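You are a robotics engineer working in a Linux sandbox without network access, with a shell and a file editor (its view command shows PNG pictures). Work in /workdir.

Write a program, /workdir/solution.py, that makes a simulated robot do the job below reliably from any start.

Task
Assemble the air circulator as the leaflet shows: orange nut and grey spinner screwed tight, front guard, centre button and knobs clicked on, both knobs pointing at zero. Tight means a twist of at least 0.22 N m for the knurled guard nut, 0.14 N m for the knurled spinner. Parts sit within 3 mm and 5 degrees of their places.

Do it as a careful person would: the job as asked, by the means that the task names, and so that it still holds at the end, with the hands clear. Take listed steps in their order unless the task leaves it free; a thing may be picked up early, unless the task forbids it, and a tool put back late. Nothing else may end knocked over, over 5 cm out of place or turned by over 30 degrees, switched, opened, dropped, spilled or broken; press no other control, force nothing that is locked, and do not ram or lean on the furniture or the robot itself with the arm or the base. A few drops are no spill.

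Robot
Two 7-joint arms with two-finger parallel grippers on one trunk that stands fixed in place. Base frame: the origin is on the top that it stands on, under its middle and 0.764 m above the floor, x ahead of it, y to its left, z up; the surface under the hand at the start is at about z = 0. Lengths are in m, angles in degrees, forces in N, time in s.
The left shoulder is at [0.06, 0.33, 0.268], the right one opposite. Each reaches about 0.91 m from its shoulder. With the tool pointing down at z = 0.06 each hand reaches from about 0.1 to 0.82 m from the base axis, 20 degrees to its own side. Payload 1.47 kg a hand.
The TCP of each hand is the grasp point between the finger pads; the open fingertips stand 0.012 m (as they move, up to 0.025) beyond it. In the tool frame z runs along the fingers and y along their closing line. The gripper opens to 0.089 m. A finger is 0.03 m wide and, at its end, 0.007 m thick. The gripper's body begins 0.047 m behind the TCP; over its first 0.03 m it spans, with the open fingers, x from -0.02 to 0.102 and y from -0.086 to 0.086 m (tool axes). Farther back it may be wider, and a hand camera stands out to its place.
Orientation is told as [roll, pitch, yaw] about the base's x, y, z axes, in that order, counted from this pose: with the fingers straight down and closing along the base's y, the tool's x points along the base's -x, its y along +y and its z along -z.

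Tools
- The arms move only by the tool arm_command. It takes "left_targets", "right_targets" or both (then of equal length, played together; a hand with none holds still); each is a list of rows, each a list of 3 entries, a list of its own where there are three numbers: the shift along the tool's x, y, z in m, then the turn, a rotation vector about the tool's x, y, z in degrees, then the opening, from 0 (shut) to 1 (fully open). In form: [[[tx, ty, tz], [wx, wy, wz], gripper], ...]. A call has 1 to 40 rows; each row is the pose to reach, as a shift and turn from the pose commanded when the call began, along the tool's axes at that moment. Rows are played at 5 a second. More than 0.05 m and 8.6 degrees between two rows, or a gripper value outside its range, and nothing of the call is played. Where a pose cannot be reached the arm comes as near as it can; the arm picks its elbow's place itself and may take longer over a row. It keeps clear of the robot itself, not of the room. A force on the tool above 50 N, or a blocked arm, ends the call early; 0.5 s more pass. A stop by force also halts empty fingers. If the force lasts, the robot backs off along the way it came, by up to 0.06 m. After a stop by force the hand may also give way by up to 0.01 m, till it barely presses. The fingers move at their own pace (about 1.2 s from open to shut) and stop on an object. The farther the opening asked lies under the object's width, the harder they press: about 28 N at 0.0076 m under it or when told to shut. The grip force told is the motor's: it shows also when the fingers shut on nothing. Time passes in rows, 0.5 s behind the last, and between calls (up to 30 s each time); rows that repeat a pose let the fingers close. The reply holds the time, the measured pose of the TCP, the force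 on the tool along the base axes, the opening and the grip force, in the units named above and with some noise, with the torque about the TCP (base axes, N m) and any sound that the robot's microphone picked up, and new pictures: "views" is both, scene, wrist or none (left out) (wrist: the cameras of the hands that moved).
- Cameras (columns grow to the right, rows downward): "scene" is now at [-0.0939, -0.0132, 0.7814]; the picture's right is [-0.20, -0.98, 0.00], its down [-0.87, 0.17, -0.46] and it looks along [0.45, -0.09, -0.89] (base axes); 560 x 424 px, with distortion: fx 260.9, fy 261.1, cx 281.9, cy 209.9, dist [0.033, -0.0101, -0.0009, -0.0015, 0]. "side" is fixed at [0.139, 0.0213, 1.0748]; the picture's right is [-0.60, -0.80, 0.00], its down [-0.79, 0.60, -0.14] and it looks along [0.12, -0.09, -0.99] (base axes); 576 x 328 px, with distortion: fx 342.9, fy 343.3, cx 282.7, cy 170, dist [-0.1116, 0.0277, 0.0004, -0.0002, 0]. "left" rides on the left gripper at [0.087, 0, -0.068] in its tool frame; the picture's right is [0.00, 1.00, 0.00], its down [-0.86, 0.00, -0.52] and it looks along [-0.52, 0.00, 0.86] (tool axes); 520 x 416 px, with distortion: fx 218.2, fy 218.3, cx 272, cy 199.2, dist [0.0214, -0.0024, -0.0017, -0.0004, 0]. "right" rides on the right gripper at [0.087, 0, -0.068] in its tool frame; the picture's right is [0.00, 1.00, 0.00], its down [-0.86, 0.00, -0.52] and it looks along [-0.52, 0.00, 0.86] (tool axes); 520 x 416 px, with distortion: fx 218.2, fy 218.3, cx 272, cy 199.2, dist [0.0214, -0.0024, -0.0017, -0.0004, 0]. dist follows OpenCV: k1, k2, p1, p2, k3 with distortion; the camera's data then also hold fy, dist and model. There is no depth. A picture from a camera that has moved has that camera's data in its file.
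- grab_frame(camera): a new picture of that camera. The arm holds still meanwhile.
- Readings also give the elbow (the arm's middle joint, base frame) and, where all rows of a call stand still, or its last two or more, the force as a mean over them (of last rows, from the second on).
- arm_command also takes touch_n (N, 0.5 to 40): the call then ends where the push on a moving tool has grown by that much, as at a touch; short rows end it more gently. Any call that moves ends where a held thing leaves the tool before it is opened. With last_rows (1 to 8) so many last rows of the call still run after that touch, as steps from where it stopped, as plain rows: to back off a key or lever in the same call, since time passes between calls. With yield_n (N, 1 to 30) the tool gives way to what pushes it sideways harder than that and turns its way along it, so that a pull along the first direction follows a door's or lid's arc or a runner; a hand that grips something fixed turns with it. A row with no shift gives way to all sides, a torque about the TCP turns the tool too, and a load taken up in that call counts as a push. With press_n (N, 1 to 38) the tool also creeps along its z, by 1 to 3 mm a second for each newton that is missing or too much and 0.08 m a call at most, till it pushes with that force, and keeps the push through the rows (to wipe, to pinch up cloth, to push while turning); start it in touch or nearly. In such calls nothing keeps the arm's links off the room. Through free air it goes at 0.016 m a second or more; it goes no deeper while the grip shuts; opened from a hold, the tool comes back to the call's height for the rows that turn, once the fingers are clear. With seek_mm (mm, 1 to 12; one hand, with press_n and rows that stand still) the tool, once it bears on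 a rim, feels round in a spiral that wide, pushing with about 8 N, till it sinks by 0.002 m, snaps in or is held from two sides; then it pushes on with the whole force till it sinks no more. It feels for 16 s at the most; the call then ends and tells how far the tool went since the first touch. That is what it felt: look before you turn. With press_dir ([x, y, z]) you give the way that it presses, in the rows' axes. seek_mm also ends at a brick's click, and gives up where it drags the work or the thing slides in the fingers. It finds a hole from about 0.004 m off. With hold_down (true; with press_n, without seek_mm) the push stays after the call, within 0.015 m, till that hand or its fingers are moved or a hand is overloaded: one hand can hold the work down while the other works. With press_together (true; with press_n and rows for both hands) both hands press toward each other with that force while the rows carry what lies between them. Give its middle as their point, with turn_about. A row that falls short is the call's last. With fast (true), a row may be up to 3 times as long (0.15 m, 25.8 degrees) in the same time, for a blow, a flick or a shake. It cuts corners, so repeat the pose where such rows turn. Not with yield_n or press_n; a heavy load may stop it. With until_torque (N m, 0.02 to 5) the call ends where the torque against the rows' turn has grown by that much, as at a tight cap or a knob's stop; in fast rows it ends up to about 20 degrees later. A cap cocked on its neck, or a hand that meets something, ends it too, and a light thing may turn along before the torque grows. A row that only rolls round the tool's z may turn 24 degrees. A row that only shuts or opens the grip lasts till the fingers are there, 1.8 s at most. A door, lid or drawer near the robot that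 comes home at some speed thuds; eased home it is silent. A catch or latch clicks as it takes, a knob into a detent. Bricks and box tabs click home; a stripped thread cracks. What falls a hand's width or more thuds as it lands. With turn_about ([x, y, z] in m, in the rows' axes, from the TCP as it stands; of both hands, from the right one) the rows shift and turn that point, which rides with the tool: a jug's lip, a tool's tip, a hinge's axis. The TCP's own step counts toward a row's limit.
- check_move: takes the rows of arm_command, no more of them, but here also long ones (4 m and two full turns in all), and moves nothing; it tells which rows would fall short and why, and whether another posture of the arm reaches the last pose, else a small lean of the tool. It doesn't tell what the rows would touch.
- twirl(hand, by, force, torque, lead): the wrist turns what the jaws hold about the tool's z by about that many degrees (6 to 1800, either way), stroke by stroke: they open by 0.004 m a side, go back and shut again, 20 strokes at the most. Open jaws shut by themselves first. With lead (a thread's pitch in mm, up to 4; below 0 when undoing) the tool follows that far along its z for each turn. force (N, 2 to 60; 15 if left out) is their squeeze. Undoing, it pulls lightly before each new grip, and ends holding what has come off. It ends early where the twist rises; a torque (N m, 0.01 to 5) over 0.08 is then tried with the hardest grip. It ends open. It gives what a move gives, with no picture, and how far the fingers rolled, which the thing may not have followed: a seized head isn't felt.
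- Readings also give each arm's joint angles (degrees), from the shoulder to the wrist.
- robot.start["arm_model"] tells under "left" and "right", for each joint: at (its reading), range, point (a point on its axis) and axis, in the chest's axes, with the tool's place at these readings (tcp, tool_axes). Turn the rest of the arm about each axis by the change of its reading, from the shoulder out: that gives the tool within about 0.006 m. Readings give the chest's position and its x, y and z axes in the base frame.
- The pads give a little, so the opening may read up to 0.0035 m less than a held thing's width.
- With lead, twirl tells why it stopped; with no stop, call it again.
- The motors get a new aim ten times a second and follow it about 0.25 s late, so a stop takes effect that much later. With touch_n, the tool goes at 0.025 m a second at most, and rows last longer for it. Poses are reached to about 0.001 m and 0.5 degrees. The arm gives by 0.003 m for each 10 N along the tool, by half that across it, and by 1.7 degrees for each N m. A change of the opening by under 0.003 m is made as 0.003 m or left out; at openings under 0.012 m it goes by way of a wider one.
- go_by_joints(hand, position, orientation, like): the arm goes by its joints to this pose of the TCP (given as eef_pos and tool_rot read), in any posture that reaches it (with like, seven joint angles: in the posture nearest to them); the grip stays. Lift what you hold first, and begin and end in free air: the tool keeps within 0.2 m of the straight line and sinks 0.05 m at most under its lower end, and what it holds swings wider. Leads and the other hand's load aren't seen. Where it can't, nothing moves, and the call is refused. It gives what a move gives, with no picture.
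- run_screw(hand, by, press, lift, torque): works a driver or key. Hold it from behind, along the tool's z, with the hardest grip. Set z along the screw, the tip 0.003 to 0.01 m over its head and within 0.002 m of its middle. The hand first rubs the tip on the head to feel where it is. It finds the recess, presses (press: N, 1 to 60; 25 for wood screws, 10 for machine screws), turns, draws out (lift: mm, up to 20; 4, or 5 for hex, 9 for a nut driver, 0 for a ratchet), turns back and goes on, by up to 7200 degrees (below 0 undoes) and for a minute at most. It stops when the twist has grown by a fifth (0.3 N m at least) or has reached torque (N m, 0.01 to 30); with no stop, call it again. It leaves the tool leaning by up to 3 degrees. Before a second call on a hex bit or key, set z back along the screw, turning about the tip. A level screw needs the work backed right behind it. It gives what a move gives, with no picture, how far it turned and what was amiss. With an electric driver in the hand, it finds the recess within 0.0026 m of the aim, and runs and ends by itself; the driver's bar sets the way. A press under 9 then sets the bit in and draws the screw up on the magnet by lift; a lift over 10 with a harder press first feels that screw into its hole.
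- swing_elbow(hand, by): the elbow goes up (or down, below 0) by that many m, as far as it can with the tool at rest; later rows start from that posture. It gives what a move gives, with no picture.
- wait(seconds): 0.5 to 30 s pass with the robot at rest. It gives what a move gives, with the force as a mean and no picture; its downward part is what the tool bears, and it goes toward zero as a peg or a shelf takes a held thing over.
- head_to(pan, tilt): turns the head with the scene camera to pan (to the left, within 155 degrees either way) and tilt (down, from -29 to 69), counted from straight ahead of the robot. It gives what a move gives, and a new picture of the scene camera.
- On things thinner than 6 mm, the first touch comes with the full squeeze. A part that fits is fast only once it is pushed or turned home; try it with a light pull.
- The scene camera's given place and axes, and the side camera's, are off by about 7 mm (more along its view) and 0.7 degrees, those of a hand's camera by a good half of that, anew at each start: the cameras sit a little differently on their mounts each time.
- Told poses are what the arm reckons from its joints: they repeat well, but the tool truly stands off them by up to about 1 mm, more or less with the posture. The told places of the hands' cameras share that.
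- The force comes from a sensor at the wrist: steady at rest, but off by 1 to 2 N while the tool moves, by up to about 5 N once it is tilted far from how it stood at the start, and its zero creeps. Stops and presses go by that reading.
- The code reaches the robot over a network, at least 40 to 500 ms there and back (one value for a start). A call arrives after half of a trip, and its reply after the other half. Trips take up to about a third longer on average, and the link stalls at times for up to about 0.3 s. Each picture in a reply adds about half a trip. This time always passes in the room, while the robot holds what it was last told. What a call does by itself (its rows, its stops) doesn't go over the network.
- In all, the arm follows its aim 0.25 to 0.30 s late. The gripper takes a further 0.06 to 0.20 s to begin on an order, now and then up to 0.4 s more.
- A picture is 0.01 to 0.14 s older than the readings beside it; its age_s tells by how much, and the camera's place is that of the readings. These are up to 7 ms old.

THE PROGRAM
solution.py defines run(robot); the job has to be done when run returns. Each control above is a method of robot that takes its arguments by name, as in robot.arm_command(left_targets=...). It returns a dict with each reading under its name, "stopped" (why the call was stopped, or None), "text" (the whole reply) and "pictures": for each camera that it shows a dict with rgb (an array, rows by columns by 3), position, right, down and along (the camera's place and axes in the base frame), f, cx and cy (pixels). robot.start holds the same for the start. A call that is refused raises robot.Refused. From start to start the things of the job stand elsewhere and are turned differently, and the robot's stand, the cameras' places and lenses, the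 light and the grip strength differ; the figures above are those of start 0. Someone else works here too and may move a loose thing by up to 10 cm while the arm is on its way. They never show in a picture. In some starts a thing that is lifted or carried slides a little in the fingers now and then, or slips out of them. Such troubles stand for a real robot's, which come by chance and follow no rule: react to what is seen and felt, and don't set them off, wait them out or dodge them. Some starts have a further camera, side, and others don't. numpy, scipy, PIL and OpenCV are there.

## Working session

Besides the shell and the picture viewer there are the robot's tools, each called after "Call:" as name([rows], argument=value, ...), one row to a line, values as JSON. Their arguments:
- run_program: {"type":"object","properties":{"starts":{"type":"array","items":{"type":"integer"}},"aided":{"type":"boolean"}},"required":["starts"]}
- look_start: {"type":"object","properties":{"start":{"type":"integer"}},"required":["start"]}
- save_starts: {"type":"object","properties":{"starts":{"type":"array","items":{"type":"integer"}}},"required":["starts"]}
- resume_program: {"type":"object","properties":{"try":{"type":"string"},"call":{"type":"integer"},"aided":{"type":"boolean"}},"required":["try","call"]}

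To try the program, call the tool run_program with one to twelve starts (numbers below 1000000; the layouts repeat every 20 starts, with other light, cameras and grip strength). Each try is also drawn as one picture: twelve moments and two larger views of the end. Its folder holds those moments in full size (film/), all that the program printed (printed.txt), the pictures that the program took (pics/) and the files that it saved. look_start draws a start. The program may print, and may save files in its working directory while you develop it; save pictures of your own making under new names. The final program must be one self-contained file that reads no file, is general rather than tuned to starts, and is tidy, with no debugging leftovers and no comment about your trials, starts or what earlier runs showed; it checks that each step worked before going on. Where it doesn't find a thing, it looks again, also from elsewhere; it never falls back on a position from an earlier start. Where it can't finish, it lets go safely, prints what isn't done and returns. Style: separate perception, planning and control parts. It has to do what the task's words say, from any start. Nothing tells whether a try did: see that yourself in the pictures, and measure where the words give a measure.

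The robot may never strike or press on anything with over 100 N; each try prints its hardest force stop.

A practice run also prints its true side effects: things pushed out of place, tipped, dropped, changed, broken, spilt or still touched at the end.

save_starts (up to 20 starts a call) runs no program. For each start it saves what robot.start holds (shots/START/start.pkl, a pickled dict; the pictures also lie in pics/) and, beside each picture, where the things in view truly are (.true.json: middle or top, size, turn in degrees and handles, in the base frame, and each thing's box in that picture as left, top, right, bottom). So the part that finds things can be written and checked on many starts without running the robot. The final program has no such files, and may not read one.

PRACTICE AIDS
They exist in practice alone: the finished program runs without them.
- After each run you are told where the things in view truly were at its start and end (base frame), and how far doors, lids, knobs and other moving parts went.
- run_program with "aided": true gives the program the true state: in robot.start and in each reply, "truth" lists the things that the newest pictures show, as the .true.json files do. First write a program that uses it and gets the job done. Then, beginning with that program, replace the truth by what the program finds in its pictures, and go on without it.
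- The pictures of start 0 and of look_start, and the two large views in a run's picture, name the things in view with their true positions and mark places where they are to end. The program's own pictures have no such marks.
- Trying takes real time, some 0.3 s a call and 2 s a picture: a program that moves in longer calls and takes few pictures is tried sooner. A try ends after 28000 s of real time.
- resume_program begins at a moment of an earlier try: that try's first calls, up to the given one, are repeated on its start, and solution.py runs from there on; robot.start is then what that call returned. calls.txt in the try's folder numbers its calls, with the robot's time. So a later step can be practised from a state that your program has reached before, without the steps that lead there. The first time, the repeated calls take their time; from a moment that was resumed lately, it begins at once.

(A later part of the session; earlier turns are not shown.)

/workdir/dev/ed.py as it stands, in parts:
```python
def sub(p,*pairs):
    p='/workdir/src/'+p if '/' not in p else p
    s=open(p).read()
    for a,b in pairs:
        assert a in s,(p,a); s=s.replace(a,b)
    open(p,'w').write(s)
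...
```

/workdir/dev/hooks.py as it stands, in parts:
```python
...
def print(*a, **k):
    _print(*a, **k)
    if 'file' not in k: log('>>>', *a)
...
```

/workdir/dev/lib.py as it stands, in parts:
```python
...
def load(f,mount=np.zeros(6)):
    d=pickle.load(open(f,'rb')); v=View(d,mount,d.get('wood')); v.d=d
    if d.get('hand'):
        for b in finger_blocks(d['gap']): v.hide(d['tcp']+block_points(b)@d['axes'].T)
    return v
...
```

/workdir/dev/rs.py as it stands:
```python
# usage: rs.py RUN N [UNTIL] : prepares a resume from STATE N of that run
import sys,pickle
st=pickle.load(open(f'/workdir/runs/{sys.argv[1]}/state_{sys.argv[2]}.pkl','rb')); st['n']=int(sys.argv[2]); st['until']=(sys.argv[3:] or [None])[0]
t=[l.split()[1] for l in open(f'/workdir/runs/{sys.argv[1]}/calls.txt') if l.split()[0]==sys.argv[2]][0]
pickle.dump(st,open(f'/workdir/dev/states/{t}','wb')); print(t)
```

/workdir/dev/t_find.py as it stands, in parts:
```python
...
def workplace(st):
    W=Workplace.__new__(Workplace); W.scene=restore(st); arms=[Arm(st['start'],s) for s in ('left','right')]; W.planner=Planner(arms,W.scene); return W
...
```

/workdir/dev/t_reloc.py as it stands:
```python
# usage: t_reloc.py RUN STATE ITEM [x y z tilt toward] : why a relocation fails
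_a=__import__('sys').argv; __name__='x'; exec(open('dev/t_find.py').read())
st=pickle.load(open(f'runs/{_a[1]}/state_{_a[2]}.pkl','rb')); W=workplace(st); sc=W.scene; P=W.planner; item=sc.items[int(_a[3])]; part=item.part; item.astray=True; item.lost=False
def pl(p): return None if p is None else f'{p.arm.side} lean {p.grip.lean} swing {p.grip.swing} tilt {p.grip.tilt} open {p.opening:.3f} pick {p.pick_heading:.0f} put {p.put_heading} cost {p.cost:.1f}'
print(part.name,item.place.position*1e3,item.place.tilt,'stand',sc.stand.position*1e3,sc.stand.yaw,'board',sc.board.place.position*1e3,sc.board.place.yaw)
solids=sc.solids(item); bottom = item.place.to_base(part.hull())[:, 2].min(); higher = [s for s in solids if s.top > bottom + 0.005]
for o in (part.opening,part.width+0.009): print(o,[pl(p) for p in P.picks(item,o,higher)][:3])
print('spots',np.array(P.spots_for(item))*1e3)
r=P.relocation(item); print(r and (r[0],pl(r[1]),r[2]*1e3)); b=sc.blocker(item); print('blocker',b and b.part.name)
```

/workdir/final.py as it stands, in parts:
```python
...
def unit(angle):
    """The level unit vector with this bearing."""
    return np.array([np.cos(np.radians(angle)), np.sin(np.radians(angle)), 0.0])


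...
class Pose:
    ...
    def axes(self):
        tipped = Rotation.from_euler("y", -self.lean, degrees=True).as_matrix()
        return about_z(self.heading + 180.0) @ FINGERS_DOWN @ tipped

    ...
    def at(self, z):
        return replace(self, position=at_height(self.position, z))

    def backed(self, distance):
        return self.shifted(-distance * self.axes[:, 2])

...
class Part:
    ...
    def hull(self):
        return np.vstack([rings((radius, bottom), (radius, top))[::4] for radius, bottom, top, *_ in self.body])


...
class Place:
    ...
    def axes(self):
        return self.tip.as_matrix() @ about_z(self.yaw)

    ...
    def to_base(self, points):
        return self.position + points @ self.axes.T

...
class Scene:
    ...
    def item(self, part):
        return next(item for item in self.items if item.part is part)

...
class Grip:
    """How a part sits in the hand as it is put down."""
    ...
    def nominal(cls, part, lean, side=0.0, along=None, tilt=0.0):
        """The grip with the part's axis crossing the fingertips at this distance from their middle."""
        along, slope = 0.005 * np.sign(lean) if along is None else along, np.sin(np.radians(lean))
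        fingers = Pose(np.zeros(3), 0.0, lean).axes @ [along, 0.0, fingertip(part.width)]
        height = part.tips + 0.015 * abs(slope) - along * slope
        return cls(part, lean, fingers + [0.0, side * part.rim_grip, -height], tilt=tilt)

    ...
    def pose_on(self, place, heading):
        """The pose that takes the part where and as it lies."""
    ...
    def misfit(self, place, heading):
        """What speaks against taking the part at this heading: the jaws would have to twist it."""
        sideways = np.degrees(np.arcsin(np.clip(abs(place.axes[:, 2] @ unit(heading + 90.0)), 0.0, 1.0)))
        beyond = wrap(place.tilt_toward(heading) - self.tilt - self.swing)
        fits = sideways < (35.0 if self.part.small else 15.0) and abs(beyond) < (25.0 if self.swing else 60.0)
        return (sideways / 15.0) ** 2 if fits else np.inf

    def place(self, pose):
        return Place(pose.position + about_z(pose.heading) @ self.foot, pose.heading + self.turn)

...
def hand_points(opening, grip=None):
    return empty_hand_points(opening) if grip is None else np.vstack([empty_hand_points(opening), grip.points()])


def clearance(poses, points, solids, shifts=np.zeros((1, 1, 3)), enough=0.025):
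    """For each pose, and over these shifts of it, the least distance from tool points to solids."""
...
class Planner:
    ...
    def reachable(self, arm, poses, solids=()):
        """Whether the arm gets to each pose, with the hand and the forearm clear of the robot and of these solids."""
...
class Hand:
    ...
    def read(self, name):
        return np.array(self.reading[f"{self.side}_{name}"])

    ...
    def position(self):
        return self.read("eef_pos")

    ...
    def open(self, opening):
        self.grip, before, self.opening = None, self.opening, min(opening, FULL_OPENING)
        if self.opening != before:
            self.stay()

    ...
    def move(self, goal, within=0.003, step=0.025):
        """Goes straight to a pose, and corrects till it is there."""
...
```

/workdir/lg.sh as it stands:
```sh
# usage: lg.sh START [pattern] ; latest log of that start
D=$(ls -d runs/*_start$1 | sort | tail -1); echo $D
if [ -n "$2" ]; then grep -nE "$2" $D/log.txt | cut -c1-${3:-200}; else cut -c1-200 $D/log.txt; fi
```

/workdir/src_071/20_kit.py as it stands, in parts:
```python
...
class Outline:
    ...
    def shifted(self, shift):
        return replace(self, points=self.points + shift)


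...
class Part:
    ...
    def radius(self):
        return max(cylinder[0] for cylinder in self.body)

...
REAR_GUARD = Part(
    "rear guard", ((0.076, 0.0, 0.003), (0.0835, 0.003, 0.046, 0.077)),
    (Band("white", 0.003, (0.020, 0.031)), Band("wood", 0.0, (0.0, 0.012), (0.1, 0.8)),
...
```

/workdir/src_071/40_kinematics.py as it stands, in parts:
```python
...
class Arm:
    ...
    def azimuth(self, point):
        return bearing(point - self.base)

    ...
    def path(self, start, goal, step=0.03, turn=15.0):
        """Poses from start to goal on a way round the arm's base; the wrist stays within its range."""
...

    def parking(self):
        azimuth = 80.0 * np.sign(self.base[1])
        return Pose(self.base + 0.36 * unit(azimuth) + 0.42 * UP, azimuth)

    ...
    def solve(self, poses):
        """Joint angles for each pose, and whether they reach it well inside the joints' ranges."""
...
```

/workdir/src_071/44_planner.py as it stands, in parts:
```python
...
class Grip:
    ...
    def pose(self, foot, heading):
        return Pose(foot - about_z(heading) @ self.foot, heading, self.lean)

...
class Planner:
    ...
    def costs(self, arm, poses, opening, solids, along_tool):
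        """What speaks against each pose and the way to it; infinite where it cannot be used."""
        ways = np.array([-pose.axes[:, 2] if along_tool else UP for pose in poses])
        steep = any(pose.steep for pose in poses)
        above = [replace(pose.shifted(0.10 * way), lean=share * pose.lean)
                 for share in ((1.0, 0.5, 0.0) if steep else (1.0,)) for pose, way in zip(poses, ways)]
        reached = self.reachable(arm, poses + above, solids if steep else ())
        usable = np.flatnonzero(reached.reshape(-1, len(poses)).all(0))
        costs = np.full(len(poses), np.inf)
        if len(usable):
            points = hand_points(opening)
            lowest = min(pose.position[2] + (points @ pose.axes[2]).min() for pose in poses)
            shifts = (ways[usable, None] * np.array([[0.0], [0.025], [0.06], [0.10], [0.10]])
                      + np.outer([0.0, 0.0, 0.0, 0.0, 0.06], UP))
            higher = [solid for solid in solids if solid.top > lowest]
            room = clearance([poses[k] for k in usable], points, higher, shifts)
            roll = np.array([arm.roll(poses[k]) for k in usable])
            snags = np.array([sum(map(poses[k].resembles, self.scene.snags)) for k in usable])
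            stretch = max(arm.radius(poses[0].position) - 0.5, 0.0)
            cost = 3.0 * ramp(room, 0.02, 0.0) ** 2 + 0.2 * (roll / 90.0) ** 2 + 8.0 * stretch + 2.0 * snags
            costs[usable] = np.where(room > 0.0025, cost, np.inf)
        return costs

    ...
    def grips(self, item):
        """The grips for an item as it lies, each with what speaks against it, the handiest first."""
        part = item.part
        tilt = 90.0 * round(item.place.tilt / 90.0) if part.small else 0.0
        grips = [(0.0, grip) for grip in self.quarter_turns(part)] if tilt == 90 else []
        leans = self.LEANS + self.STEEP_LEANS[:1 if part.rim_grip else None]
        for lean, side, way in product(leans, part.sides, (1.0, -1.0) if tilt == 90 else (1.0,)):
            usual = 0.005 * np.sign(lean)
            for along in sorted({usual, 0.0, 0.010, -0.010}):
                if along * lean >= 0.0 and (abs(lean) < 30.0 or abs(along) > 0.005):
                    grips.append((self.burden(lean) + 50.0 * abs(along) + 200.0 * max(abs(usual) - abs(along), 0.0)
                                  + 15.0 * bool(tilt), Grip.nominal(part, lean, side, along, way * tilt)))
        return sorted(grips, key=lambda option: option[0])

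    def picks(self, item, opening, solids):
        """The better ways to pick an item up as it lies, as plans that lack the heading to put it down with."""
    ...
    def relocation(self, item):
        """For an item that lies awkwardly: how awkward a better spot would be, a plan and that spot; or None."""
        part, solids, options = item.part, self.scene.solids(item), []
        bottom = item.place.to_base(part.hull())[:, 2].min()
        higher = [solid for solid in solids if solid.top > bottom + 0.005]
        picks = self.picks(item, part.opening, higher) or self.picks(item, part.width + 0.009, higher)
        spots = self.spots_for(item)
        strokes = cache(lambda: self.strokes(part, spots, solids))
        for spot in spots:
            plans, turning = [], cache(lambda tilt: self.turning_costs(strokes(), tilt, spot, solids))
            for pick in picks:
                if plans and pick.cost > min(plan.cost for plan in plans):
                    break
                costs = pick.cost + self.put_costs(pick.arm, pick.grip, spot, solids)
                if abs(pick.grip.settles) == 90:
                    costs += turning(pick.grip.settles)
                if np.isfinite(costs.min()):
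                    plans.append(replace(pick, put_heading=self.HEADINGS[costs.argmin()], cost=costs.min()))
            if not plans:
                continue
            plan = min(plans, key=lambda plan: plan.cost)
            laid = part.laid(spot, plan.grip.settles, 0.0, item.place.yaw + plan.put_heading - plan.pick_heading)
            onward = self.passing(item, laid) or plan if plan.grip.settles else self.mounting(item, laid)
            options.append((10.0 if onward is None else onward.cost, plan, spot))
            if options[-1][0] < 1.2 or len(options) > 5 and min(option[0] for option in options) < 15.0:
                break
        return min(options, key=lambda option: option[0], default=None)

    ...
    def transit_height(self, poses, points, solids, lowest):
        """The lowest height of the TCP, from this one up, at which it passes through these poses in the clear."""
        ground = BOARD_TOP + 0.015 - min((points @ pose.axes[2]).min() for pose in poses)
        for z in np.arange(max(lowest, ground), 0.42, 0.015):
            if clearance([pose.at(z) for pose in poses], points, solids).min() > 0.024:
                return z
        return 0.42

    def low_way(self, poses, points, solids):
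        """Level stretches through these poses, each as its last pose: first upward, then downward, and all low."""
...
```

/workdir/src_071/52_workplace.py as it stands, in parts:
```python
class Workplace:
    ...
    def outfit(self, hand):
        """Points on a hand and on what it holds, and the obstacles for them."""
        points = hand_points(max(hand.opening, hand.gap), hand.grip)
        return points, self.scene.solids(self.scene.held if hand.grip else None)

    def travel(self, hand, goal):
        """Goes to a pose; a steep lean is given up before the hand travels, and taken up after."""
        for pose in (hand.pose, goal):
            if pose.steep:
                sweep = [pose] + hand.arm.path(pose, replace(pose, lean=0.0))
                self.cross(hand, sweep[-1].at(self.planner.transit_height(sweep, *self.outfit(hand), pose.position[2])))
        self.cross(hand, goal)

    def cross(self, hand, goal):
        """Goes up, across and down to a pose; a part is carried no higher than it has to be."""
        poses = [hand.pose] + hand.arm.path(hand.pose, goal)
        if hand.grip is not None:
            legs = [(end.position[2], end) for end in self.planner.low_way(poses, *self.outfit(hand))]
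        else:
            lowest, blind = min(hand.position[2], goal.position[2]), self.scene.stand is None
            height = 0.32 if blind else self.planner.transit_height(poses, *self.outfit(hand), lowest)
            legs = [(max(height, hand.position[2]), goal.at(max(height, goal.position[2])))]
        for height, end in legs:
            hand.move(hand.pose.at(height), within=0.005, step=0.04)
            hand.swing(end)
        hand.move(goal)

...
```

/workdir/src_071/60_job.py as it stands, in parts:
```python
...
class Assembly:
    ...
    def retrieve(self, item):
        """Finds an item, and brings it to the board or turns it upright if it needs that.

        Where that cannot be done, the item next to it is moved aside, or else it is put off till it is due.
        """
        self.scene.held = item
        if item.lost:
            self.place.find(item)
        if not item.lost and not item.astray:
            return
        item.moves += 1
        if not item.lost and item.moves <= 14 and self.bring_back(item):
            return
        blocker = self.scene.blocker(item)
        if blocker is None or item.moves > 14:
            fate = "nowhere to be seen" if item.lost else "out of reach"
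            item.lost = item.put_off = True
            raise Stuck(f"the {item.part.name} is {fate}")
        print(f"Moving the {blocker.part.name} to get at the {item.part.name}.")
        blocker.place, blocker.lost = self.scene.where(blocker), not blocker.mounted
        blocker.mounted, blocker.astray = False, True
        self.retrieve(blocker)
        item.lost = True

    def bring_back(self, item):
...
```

```bash
cd /workdir && cat > dev/t_g2.py <<'E'
_a=__import__('sys').argv; __name__='x'; exec(open('dev/t_find.py').read())
for run,n in (('071_start513',677),('071_start514',640),('071_start515',469)):
    st=pickle.load(open(f'runs/{run}/state_{n}.pkl','rb')); W=workplace(st); sc=W.scene; P=W.planner; item=sc.items[5]; part=item.part; item.astray=True
    solids=sc.solids(item); bottom = item.place.to_base(part.hull())[:, 2].min(); higher = [s for s in solids if s.top > bottom + 0.005]
    res=[]; tilt=90*round(item.place.tilt/90)
    for lean,along,way in product(P.LEANS+(33,-35),(-0.014,-0.010,0.010,0.014),(1,-1) if tilt==90 else (1,)):
        g=Grip.nominal(part,lean,0.0,along,way*tilt)
        for h in P.HEADINGS:
            if not np.isfinite(g.misfit(item.place,h)): continue
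            p=g.pose_on(item.place,h); pts=hand_points(part.width+0.009)
            shifts=(-p.axes[:,2]*np.array([[0.0],[0.025],[0.06],[0.10]]))[None]
            room=clearance([p],pts,higher,shifts)[0]
            if room>0: res.append((float(round(room*1e3,1)),g.lean,along,round(p.lean),float(h),g.foot.round(3).tolist(),[bool(P.reachable(a,[p,p.backed(.1)]).all()) for a in P.arms]))
    print(run,bottom,len(res)); [print('  ',r) for r in sorted(res,reverse=True)[:10]]
E
python dev/t_g2.py
```

```text
071_start513 0.10268069933487949 13
   (3.7, -35, 0.014, -36, 40.0, [0.026, -0.0, -0.034], [True, False])
   (3.5, -26.0, 0.014, -27, 40.0, [0.023, -0.0, -0.034], [True, False])
   (3.3, 19.0, -0.014, 20, 220.0, [-0.021, 0.0, -0.034], [True, False])
   (3.3, -19.0, 0.014, -20, 40.0, [0.021, -0.0, -0.034], [True, True])
   (3.2, 13.0, -0.014, 14, 220.0, [-0.019, 0.0, -0.033], [True, False])
   (3.2, -13.0, 0.014, -14, 40.0, [0.019, -0.0, -0.033], [True, True])
   (3.1, 7.0, -0.014, 8, 220.0, [-0.017, 0.0, -0.032], [True, False])
   (3.1, -7.0, 0.014, -8, 40.0, [0.017, -0.0, -0.032], [True, True])
   (1.6, 26.0, -0.014, 27, 220.0, [-0.023, 0.0, -0.034], [True, False])
   (0.6, -35, 0.01, -36, 40.0, [0.022, -0.0, -0.034], [True, False])
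071_start514 0.10049668984248167 97
   (10.6, 26.0, -0.014, 21, 60.0, [-0.023, 0.0, -0.034], [True, True])
   (10.6, -26.0, 0.014, -21, 240.0, [0.023, -0.0, -0.034], [True, False])
   (10.6, -35, 0.014, -30, 240.0, [0.026, -0.0, -0.034], [True, False])
   (10.5, 19.0, -0.014, 14, 60.0, [-0.021, 0.0, -0.034], [True, True])
   (10.5, -19.0, 0.014, -14, 240.0, [0.021, -0.0, -0.034], [True, False])
   (9.9, 13.0, -0.014, 8, 60.0, [-0.019, 0.0, -0.033], [True, True])
   (9.9, -13.0, 0.014, -8, 240.0, [0.019, -0.0, -0.033], [True, False])
   (7.7, -35, 0.01, -30, 240.0, [0.022, -0.0, -0.034], [True, False])
   (7.6, 26.0, -0.01, 21, 60.0, [-0.02, 0.0, -0.034], [True, True])
   (7.6, 19.0, -0.01, 14, 60.0, [-0.017, 0.0, -0.034], [True, True])
071_start515 0.10288211794457357 16
   (1.8, -35, 0.014, -34, 190.0, [0.026, -0.0, -0.034], [True, False])
   (1.7, 26.0, -0.014, 25, 10.0, [-0.023, 0.0, -0.034], [True, True])
   (1.7, -26.0, 0.014, -25, 190.0, [0.023, -0.0, -0.034], [True, False])
   (1.6, 19.0, -0.014, 18, 10.0, [-0.021, 0.0, -0.034], [True, True])
   (1.6, 13.0, -0.014, 12, 10.0, [-0.019, 0.0, -0.033], [True, True])
   (1.6, -13.0, 0.014, -12, 190.0, [0.019, -0.0, -0.033], [True, False])
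   (1.6, -19.0, 0.014, -18, 190.0, [0.021, -0.0, -0.034], [True, False])
   (0.8, 7.0, -0.014, 6, 10.0, [-0.017, 0.0, -0.032], [True, True])
   (0.8, -7.0, 0.014, -6, 190.0, [0.017, -0.0, -0.032], [True, False])
   (0.8, -35, 0.014, -34, 200.0, [0.026, -0.0, -0.034], [True, False])
```

```bash
cd /workdir && python - <<'E'
import sys; sys.path.insert(0,'dev')
from ed import sub
sub('40_kinematics.py',('''    def parking(self):''','''    def righted(self, pose, share=1.0):
        """The pose with this share of its lean given up, and as far out from the base as the arm needs for that."""
        outward = max(0.25 - self.radius(pose.position), 0.0) * unit(self.azimuth(pose.position))
        return replace(pose.shifted(share * outward), lean=(1.0 - share) * pose.lean)

    def parking(self):'''))
sub('44_planner.py',('''        above = [replace(pose.shifted(0.10 * way), lean=share * pose.lean)
                 for share in ((1.0, 0.5, 0.0) if steep else (1.0,)) for pose, way in zip(poses, ways)]
''','''        above = [arm.righted(pose.shifted(0.10 * way), share)
                 for share in ((0.0, 0.5, 1.0) if steep else (0.0,)) for pose, way in zip(poses, ways)]
'''),
('''                                  + 15.0 * bool(tilt), Grip.nominal(part, lean, side, along, way * tilt)))
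''','''                                  + 15.0 * bool(tilt), Grip.nominal(part, lean, side, along, way * tilt)))
            if part.small and 0.0 < abs(lean) < (15.0 if tilt else 10.0):    # for a part that lies against a wall
                grips.append((20.0, Grip.nominal(part, lean, side, -0.013 * np.sign(lean), way * tilt)))
'''))
sub('20_kit.py',('(0.0835, 0.003, 0.046, 0.077)','(0.0835, 0.003, 0.046, 0.0788)'))
sub('52_workplace.py',('hand.arm.path(pose, replace(pose, lean=0.0))','hand.arm.path(pose, hand.arm.righted(pose))'),
('''        """Goes up, across and down to a pose; a part is carried no higher than it has to be."""
        poses = [hand.pose] + hand.arm.path(hand.pose, goal)
        if hand.grip is not None:
            legs = [(end.position[2], end) for end in self.planner.low_way(poses, *self.outfit(hand))]
        else:
            lowest, blind = min(hand.position[2], goal.position[2]), self.scene.stand is None
            height = 0.32 if blind else self.planner.transit_height(poses, *self.outfit(hand), lowest)
            legs = [(max(height, hand.position[2]), goal.at(max(height, goal.position[2])))]
        for height, end in legs:
            hand.move(hand.pose.at(height), within=0.005, step=0.04)
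''','''        """Goes up, across and down to a pose: with a part, or at the end of its reach, no higher than it has to."""
        poses = [hand.pose] + hand.arm.path(hand.pose, goal)
        lowest, blind = min(hand.position[2], goal.position[2]), self.scene.stand is None
        height = 0.32 if blind else self.planner.transit_height(poses, *self.outfit(hand), lowest)
        raised = [pose.at(max(height, pose.position[2])) for pose in (hand.pose, goal)]
        if blind or hand.grip is None and hand.arm.solve(raised)[1].all():
            legs = [(raised[0].position[2], raised[1])]
        else:
            legs = [(end.position[2], end) for end in self.planner.low_way(poses, *self.outfit(hand))]
        for height, end in legs:
            hand.move(hand.pose.at(height), within=0.005, step=0.04)
'''))
sub('60_job.py',('''        self.retrieve(blocker)
        item.lost = True
''','''        self.retrieve(blocker)
        item.lost, item.put_off = True, False
'''))
E
for a in "071_start500 424 5" "071_start513 677 5" "071_start514 640 5" "071_start515 469 5"; do python dev/t_reloc.py $a | grep -v '^ \[\|^spots'; done; sh lg.sh 509 "STATE|FOUND|>>>" 140| awk '/spinner was dropped/{f=1} f' | head
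```

```text
spinner [ 154.55 -275.22    9.  ] 0.0 stand [ 310.31 -106.86    9.  ] -0.39760775876711646 board [ 295.61 -107.38    9.  ] -0.37447357177734375
0.055 ['right lean 33.0 swing 0.0 tilt 0.0 open 0.055 pick 10 put None cost 3.4']
0.0387 ['right lean 33.0 swing 0.0 tilt 0.0 open 0.039 pick 10 put None cost 3.4']
(np.float64(0.019771183761301984), 'right lean 33.0 swing 0.0 tilt 0.0 open 0.055 pick 10 put 70.0 cost 3.4', array([161.83,  10.54,   9.  ]))
blocker None
spinner [ 460.74 -148.36  117.91] 90.6479934571534 stand [ 400.68 -198.02    9.  ] -2.704619720206719 board [ 343.11 -191.99    9.  ] -0.6510543823242188
0.055 []
0.0387 ['right lean -13.0 swing 0.0 tilt -90.0 open 0.039 pick 40 put None cost 21.9', 'right lean -7.0 swing 0.0 tilt -90.0 open 0.039 pick 40 put None cost 21.9', 'left lean 13.0 swing 0.0 tilt 90.0 open 0.039 pick 220 put None cost 23.0']
(np.float64(21.976517766842555), 'right lean -7.0 swing 0.0 tilt -90.0 open 0.039 pick 40 put 90.0 cost 22.0', array([213.08,  85.17,   9.  ]))
blocker None
spinner [280.48 -85.17 122.59] 170.9579011476837 stand [309.07 -32.41   9.  ] 0.1064077672126858 board [296. -28.   9.] 0.0
0.055 ['right lean 13.0 swing 0.0 tilt 180.0 open 0.055 pick 60 put None cost 21.3', 'left lean -13.0 swing 0.0 tilt 180.0 open 0.055 pick 240 put None cost 21.4', 'left lean 13.0 swing 0.0 tilt 180.0 open 0.055 pick 60 put None cost 21.6']
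0.0387 ['right lean 0.0 swing 0.0 tilt 180.0 open 0.039 pick 60 put None cost 17.9', 'left lean 0.0 swing 0.0 tilt 180.0 open 0.039 pick 240 put None cost 18.0', 'left lean 0.0 swing 0.0 tilt 180.0 open 0.039 pick 60 put None cost 18.2']
(np.float64(0.0005833226755767904), 'right lean 13.0 swing 0.0 tilt 180.0 open 0.055 pick 60 put 50.0 cost 21.3', array([173.5,  89.5,   9. ]))
blocker None
spinner [ 310.77 -147.01  117.84] 89.19428291117318 stand [ 386.57 -127.97    9.  ] -6.183558365119944 board [ 297.69 -126.      9.  ] -0.45113372802734375
0.055 []
0.0387 []
None
blocker None
617:>>> Mishap: the spinner was dropped on purpose.
619:        STATE 499
780:        FOUND lost False astray True spinner [0.2736 0.0074 0.1397] tilt 118 toward 54 q0.67 err [-0.4 -2.6  0.7] true tilt 98
782:>>> Moving the rotor to get at the spinner.
806:>>> Mishap: the rotor is caught.
807:        STATE 633
844:        FOUND lost False astray True rotor [0.3087 0.0683 0.131 ] tilt 0 toward 0 q0.00 err [-0.3  3.3  0. ] true tilt 2
855:>>> Mishap: the rotor is caught.
856:        STATE 660
892:        FOUND lost False astray True rotor [0.3088 0.0681 0.131 ] tilt 0 toward 0 q0.00 err [-1.2  3.1  0. ] true tilt 2
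```

```bash
cd /workdir && python - <<'E'
import sys; sys.path.insert(0,'dev')
from ed import sub
sub('44_planner.py',('''        picks = self.picks(item, part.opening, higher) or self.picks(item, part.width + 0.009, higher)
''','''        openings = (part.opening, part.width + 0.009, part.width + 0.005)
        picks = next(filter(None, (self.picks(item, opening, higher) for opening in openings)), [])
'''))
E
time python dev/t_reloc.py 071_start515 469 5 | grep -v '^ \[\|^spots'; rm dev/states/*; python dev/rs.py 071_start500 252 "rear guard"; python dev/rs.py 071_start519 334 "guard nut"; python dev/rs.py 071_start513 660 spinner;  python dev/rs.py 071_start514 609 spinner; python dev/rs.py 071_start515 469 spinner; sh mk.sh
```

```text
spinner [ 310.77 -147.01  117.84] 89.19428291117318 stand [ 386.57 -127.97    9.  ] -6.183558365119944 board [ 297.69 -126.      9.  ] -0.45113372802734375
0.055 []
0.0387 []
(np.float64(22.281730034178906), 'right lean 13.0 swing 0.0 tilt 90.0 open 0.035 pick 10 put 70.0 cost 22.3', array([175.15, -56.76,   9.  ]))
blocker None
335.3
498.2
1105.0
1262.4
1063.6
2254 final.py
real	0m18.346s
user	0m17.615s
sys	0m0.506s
```

Call:
resume_program(try="071_start500", call=252, aided=true)

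```text
start 500: the program ran to its end; ended at 1335 s after 494 calls; force stops 0; side effects: none; picture: runs/072_start500/film.png
truly, at the start (base frame, m): fan motor stand middle [0.272, -0.108, 0.082], turned -90.0 degrees; rear fan guard middle [0.361, 0.167, 0.032], turned -90.0 degrees; fan rotor middle [0.205, 0.054, 0.022], turned -90.0 degrees; knurled guard nut middle [0.305, -0.233, 0.015], turned -90.0 degrees; knurled spinner middle [0.21, -0.232, 0.019], turned -90.0 degrees; front fan guard middle [0.359, -0.378, 0.038], turned -90.0 degrees; centre button middle [0.204, -0.307, 0.017], turned -90.0 degrees; fan control knob middle [0.206, 0.183, 0.018], turned -90.0 degrees; fan control knob middle [0.204, -0.397, 0.018], turned -90.0 degrees; spray bottle trigger middle [0.617, -0.666, 0.225], turned to -0.0 degrees (shut 0.0, open 20.0); air circulator leaflet middle [0.593, -0.021, 0.133], turned -91.0 degrees; rubber mallet middle [0.31, -0.6, 0.029], turned 6.0 degrees; air circulator kit board middle [0.295, -0.108, 0.005], turned -90.0 degrees; tape measure middle [0.57, -0.325, 0.033], turned -60.0 degrees; sponge middle [0.63, -0.53, 0.016]; left tool box catch middle [0.512, -0.777, 0.132], turned to 0.0 degrees (shut 0.0, open 100.0)
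truly, at the end (base frame, m): fan motor stand middle [0.27, -0.107, 0.082], turned -93.0 degrees; rear fan guard middle [0.309, -0.109, 0.122], turned 166.0 degrees; fan rotor middle [0.305, -0.111, 0.131], turned -122.0 degrees; knurled guard nut middle [0.309, -0.11, 0.108], turned -15.0 degrees; knurled spinner middle [0.309, -0.11, 0.154], turned 9.0 degrees; front fan guard middle [0.309, -0.109, 0.167], turned -40.0 degrees; centre button middle [0.309, -0.109, 0.195], turned -61.0 degrees; fan control knob middle [0.204, -0.072, 0.046], turned -95.0 degrees; fan control knob middle [0.2, -0.134, 0.046], turned -93.0 degrees; right tool box catch middle [0.288, -0.777, 0.132], turned to 0.0 degrees (shut 0.0, open 100.0); tool box lid middle [0.4, -0.887, 0.166], turned to -0.0 degrees (shut 0.0, open 105.0); white side panel middle [0.402, 0.607, 0.107], turned -77.0 degrees; white side panel middle [0.364, 0.861, 0.116], turned -80.0 degrees; yellow t-shirt middle [0.026, -0.777, 0.011], its own corners (two of the hem, then the upper outer ends) [[0.136, -0.75, 0.013], [0.135, -0.825, 0.008], [0.056, -0.844, 0.009], [0.055, -0.714, 0.011]], the middle of its top edge [0.138, -0.773, 0.009], 29% lying open
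truly, parts that move: spray bottle trigger turns from 0 (shut) to 20 (open) degrees: -0 at the start, -0 to -0 on the way, -0 at the end; left tool box catch turns from 0 (shut) to 100 (open) degrees: 0 at the start, 0 to 0 on the way, 0 at the end; tool box lid turns from 0 (shut) to 105 (open) degrees: -0 at the start, -0 to -0 on the way, -0 at the end; right tool box catch turns from 0 (shut) to 100 (open) degrees: 0 at the start, 0 to 0 on the way, 0 at the end
Mishap: the fingers did not close on the spinner.
Mishap: far enough.
Mishap: the right hand cannot get to where it is needed.
The air circulator is assembled.
cpu 43 real 1573 calls 438 looks 56
```

Call:
resume_program(try="071_start519", call=334, aided=true)

```text
start 519: the program ran to its end; ended at 2381 s after 544 calls; force stops 0; side effects: none; picture: runs/073_start519/film.png
truly, at the start (base frame, m): fan motor stand middle [0.315, 0.03, 0.082], turned -90.0 degrees; rear fan guard middle [0.406, 0.304, 0.032], turned -90.0 degrees; fan rotor middle [0.249, 0.192, 0.022], turned -90.0 degrees; knurled guard nut middle [0.348, -0.095, 0.015], turned -90.0 degrees; knurled spinner middle [0.253, -0.094, 0.019], turned -90.0 degrees; front fan guard middle [0.402, -0.241, 0.038], turned -90.0 degrees; centre button middle [0.247, -0.169, 0.017], turned -90.0 degrees; fan control knob middle [0.251, 0.321, 0.018], turned -90.0 degrees; fan control knob middle [0.247, -0.259, 0.018], turned -90.0 degrees; air circulator kit board middle [0.339, 0.03, 0.005], turned -90.0 degrees; rubber mallet middle [0.36, -0.45, 0.029], turned 6.0 degrees; air circulator leaflet middle [0.639, 0.121, 0.133], turned -92.0 degrees; tape measure middle [0.62, -0.175, 0.033], turned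 -60.0 degrees; spray bottle trigger middle [0.667, -0.516, 0.225], turned to -0.0 degrees (shut 0.0, open 20.0); right tool box catch middle [0.338, -0.627, 0.132], turned to 0.0 degrees (shut 0.0, open 100.0); sponge middle [0.68, -0.38, 0.016]
truly, at the end (base frame, m): fan motor stand middle [0.312, 0.021, 0.082], turned -93.0 degrees; rear fan guard middle [0.35, 0.02, 0.122], turned 123.0 degrees; fan rotor middle [0.346, 0.02, 0.131], turned -151.0 degrees; knurled guard nut middle [0.35, 0.019, 0.108], turned 32.0 degrees; knurled spinner middle [0.35, 0.019, 0.154], turned -75.0 degrees; front fan guard middle [0.35, 0.02, 0.167], turned -51.0 degrees; centre button middle [0.35, 0.02, 0.195], turned -71.0 degrees; fan control knob middle [0.245, 0.056, 0.046], turned -93.0 degrees; fan control knob middle [0.242, -0.006, 0.046], turned -93.0 degrees; right tool box catch middle [0.338, -0.627, 0.132], turned to 0.0 degrees (shut 0.0, open 100.0); yellow t-shirt middle [0.076, -0.627, 0.011], its own corners (two of the hem, then the upper outer ends) [[0.186, -0.6, 0.013], [0.185, -0.675, 0.008], [0.106, -0.694, 0.009], [0.106, -0.564, 0.011]], the middle of its top edge [0.188, -0.623, 0.009], 29% lying open; tool box lid middle [0.45, -0.737, 0.166], turned to -0.0 degrees (shut 0.0, open 105.0)
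truly, parts that move: spray bottle trigger turns from 0 (shut) to 20 (open) degrees: -0 at the start, -0 to -0 on the way, -0 at the end; right tool box catch turns from 0 (shut) to 100 (open) degrees: 0 at the start, 0 to 0 on the way, 0 at the end; left tool box catch turns from 0 (shut) to 100 (open) degrees: 0 at the start, 0 to 0 on the way, 0 at the end; tool box lid turns from 0 (shut) to 105 (open) degrees: -0 at the start, -0 to -0 on the way, -0 at the end
Mishap: the guard nut does not get tight.
Mishap: the guard nut slipped out of the fingers.
Mishap: the guard nut does not get tight.
Mishap: far enough.
The air circulator is assembled.
cpu 89 real 2685 calls 473 looks 71
```

```bash
cd /workdir; sh lg.sh 500 | head -40; sh lg.sh 519 | head -24
```

```text
runs/072_start500
RESUME 335.3 335.3
        STATE 252
        PLAN guard nut left lean 0.0 swing 0.0 tilt 0.0 open 0.072 pick 320 put 300 cost 2.2
        PLAN rotor right lean 0.0 swing 0.0 tilt 0.0 open 0.060 pick 70 put 40 cost 0.0
        RELOC spinner (np.float64(1.6), 'right lean 33.0 swing 0.0 tilt 0.0 open 0.055 pick 0 put 70 cost 4.5', array([ 0.3903, -0.231 ,  0.009 ]))
 339.8 r spinner:grasp.travel.travel arm_co1  [ 0.2002 -0.2368  0.1425] h40.1 l26.1 F[ 0.3 -0.3 -0.9] Mz-0.04 g0.0551 q3 1
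 340.9 r spinner:grasp.travel.travel go_by_  [ 0.2474 -0.2365  0.1423] h19.7 l13.2 F[ 0.7 -0.6 -0.5] Mz-0.03 g0.0551 q3 0
 342.0 r spinner:grasp.travel.travel go_by_  [ 0.2958 -0.2465  0.1417] h0.2 l0.1 F[ 0.1 -1.2 -0.3] Mz0.0 g0.0551 q3 0
 342.9 r spinner:grasp.travel.travel arm_co1  [ 0.2951 -0.2463  0.1272] h-0.2 l0.1 F[ 0.1 -0.8 -0.8] Mz0.0 g0.0551 q3 1
 344.1 r spinner:grasp.travel.travel go_by_  [ 0.2547 -0.2609  0.1272] h-0.2 l16.4 F[ 0.3 -0.9 -0.8] Mz-0.04 g0.0551 q3 0
 345.2 r spinner:grasp.travel.travel go_by_  [ 0.2139 -0.2745  0.1268] h-0.2 l32.9 F[ 0.3 -0.6 -0.8] Mz-0.06 g0.0551 q3 0
       look 001_spinner_locate.pkl 
        locate [ 0.1542 -0.2755  0.009 ] yaw -0.4 q0.90 err [ 0.2 -1.5  0. ] 5.6 tilt 0
 346.6 r spinner:make_handy.relocate.grasp arm_co3  [ 0.1783 -0.2766  0.0726] h0.4 l33.2 F[ 0.6 -0.6 -0.4] Mz-0.05 g0.0551 q3 1
       look 002_spinner_locate.pkl 
        locate [ 0.154  -0.2756  0.009 ] yaw -0.4 q0.98 err [ 0.  -1.6  0. ] 5.6 tilt 0
 348.9 r spinner:grasp.close_on.feel arm_co8  [ 0.1653 -0.2755  0.053 ] h-0.1 l33.1 F[ 0.1 -0.4 -0.8] Mz-0.05 g0.0551 q3 2 right hand out of reach, approached as far as the arm can: row 7 (row 7: the 
 350.5 r spinner:relocate.grasp.close_on arm_co1  [ 0.1659 -0.2757  0.054 ] h-0.1 l33.1 F[ 0.7 -0.4  1.7] Mz-0.04 g0.0 q3 2
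>>> Mishap: the fingers did not close on the spinner.
 352.0 r -:free arm_co1  [ 0.166  -0.2756  0.0535] h-0.1 l33.1 F[0.  0.3 1.7] Mz-0.03 g0.01 q3 2
 353.0 r -:free arm_co2  [ 0.1817 -0.2753  0.0789] h-0.1 l32.9 F[ 0.1 -0.6 -1.4] Mz-0.07 g0.01 q3 1
        STATE 265
 353.9 r spinner:look_round.travel.travel arm_co1  [ 0.1818 -0.2756  0.0936] h-0.2 l32.7 F[ 0.3 -0.8 -1. ] Mz-0.07 g0.01 q3 1
 355.0 r spinner:look_round.travel.travel go_by_  [ 0.2348 -0.252   0.0934] h-0.2 l16.6 F[ 0.1 -0.9 -0.2] Mz-0.05 g0.01 q3 1
 356.2 r spinner:look_round.travel.travel go_by_  [ 0.2879 -0.2274  0.0934] h-0.3 l0.1 F[-0.1 -1.  -0.7] Mz-0.01 g0.01 q3 1
 358.0 r spinner:look_round.travel.travel go_by_  [ 0.2728 -0.2203  0.1409] h-42.5 l-0.1 F[ 0.1 -0.9 -0.6] Mz0.0 g0.01 q3 -0
 359.8 r spinner:look_round.travel.travel go_by_  [ 0.2581 -0.2158  0.1896] h-85.0 l-0.0 F[ 0.1 -0.9 -0.7] Mz0.01 g0.01 q3 2
 361.8 r spinner:retrieve.find.look_round arm_co1  [ 0.2582 -0.2158  0.1896] h-85.0 l-0.0 F[ 0.1 -0.7 -0.6] Mz0.0 g0.0884 q3 2
       look 003_spinner_look_round.pkl 
 364.0 r spinner:look_round.travel.travel go_by_  [ 0.2581 -0.2157  0.1894] h-27.3 l0.1 F[ 0.4 -1.1 -0.5] Mz0.0 g0.0884 q3 0
 366.0 r spinner:look_round.travel.travel go_by_  [ 0.258  -0.2156  0.1891] h30.0 l0.1 F[-0.1 -0.7 -1. ] Mz0.01 g0.0884 q3 0
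       look 004_spinner_look_round.pkl 
 368.1 r spinner:look_round.travel.travel go_by_  [ 0.2581 -0.2157  0.189 ] h87.4 l0.1 F[ 0.4 -0.8 -0.6] Mz0.0 g0.0884 q3 -0
 370.1 r spinner:look_round.travel.travel go_by_  [ 0.2583 -0.2156  0.1899] h145.1 l0.1 F[ 0.1 -0.7 -0.7] Mz0.0 g0.0884 q3 -2
       look 005_spinner_look_round.pkl 
        EXAMINE spinner [ 0.152  -0.2771  0.019 ] tilt 0 toward 0 q0.64 err [-0.  -0.1  0. ] true tilt 0
        EXAMINE spinner [ 0.15   -0.2757  0.02  ] tilt 35 toward 158 q0.75 err [-2.   1.3  1. ] true tilt 0
        EXAMINE spinner [ 0.3114 -0.0974  0.0521] tilt 86 toward -63 q0.24 err [159.4 179.6  33.1] true tilt 0
        EXAMINE spinner [ 0.3113 -0.113   0.1041] tilt 176 toward -56 q0.47 err [159.3 164.   85.1] true tilt 0
runs/073_start519
RESUME 498.2 498.2
        STATE 334
 499.9 r guard:park.travel.travel arm_co1  [0.4352 0.1965 0.0963] h130.0 l19.1 F[ 0.8  0.8 -0.7] Mz-0.08 g0.0372 q3 2
 500.9 r guard:park.travel.travel go_by_  [0.4544 0.1746 0.0968] h126.1 l18.7 F[ 0.9  1.  -1.7] Mz-0.08 g0.0372 q3 1
 502.6 r guard:park.travel.travel arm_co1  [0.4544 0.175  0.125 ] h126.1 l18.8 F[ 1.   1.  -1.5] Mz-0.08 g0.0372 q3 1
 504.4 r guard:park.travel.travel go_by_  [0.4727 0.1535 0.1263] h122.0 l18.4 F[ 0.9  0.9 -1.4] Mz-0.07 g0.0372 q3 1
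 505.6 r guard:park.travel.travel arm_co2  [0.473  0.153  0.1717] h122.0 l18.5 F[ 1.1  0.8 -1.3] Mz-0.08 g0.0372 q3 1
 506.7 r guard:park.travel.travel go_by_  [0.4907 0.1309 0.1715] h118.0 l18.1 F[ 1.2  0.9 -1.6] Mz-0.09 g0.0372 q3 0
 508.0 r guard:park.travel.travel arm_co2  [0.4911 0.1306 0.2168] h118.1 l18.1 F[ 1.3  1.  -1.3] Mz-0.09 g0.0372 q3 0
 509.2 r guard:park.travel.travel go_by_  [0.5216 0.0834 0.2169] h110.2 l17.4 F[ 1.1  1.3 -1.2] Mz-0.08 g0.0372 q3 -1
 510.5 r guard:park.travel.travel arm_co2  [0.5211 0.0838 0.2918] h110.3 l17.2 F[ 1.3  0.8 -0.9] Mz-0.09 g0.0372 q3 -1
 511.6 r guard:park.travel.travel go_by_  [0.5474 0.0346 0.2916] h102.5 l16.7 F[ 1.4  0.8 -1.5] Mz-0.08 g0.0372 q3 -2
 512.7 r guard:park.travel.travel arm_co2  [0.5477 0.0343 0.3365] h102.1 l16.5 F[ 1.7  0.7 -1.2] Mz-0.09 g0.0372 q3 -3
 514.1 r guard:park.travel.travel go_by_  [ 0.5908 -0.0931  0.3366] h82.6 l14.5 F[ 1.1  0.6 -0.8] Mz-0.06 g0.0372 q3 0
 515.5 r guard:park.travel.travel go_by_  [ 0.6032 -0.2211  0.3365] h62.2 l13.0 F[ 1.   0.5 -0.5] Mz-0.04 g0.0372 q3 1
 516.8 r guard:park.travel.travel go_by_  [ 0.5871 -0.3421  0.3367] h42.7 l11.0 F[ 1.   0.7 -0.6] Mz-0.02 g0.0372 q3 0
 518.8 r guard:park.travel.travel go_by_  [ 0.5466 -0.4502  0.337 ] h23.1 l9.5 F[ 1.1  0.6 -0.6] Mz-0.01 g0.0372 q3 -0
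 520.0 r guard:park.travel.travel go_by_  [ 0.4835 -0.5424  0.3363] h3.1 l7.6 F[ 0.7  0.2 -0.9] Mz-0.01 g0.0372 q3 -7
 522.0 r guard:park.travel.travel go_by_  [ 0.4059 -0.6138  0.3363] h-16.5 l6.0 F[ 0.6  0.8 -0.2] Mz0.0 g0.0372 q3 -14
 523.6 r guard:park.travel.travel go_by_  [ 0.3184 -0.661   0.3363] h-36.4 l3.9 F[ 0.2  1.  -0.6] Mz0.0 g0.0372 q3 -2
 524.9 r guard:park.travel.travel go_by_  [ 0.2273 -0.6849  0.3359] h-56.5 l1.9 F[ 0.5  0.9 -0.4] Mz-0.01 g0.0372 q3 -1
 526.0 r guard:park.travel.travel go_by_  [ 0.1397 -0.6866  0.3361] h-76.2 l0.6 F[ 0.3  0.5 -0.6] Mz-0.01 g0.0372 q3 -2
 528.2 r guard:park.travel.travel arm_co3  [ 0.1392 -0.6868  0.42  ] h-76.0 l0.5 F[ 0.6  1.  -0.5] Mz-0.01 g0.0372 q3 -3
```

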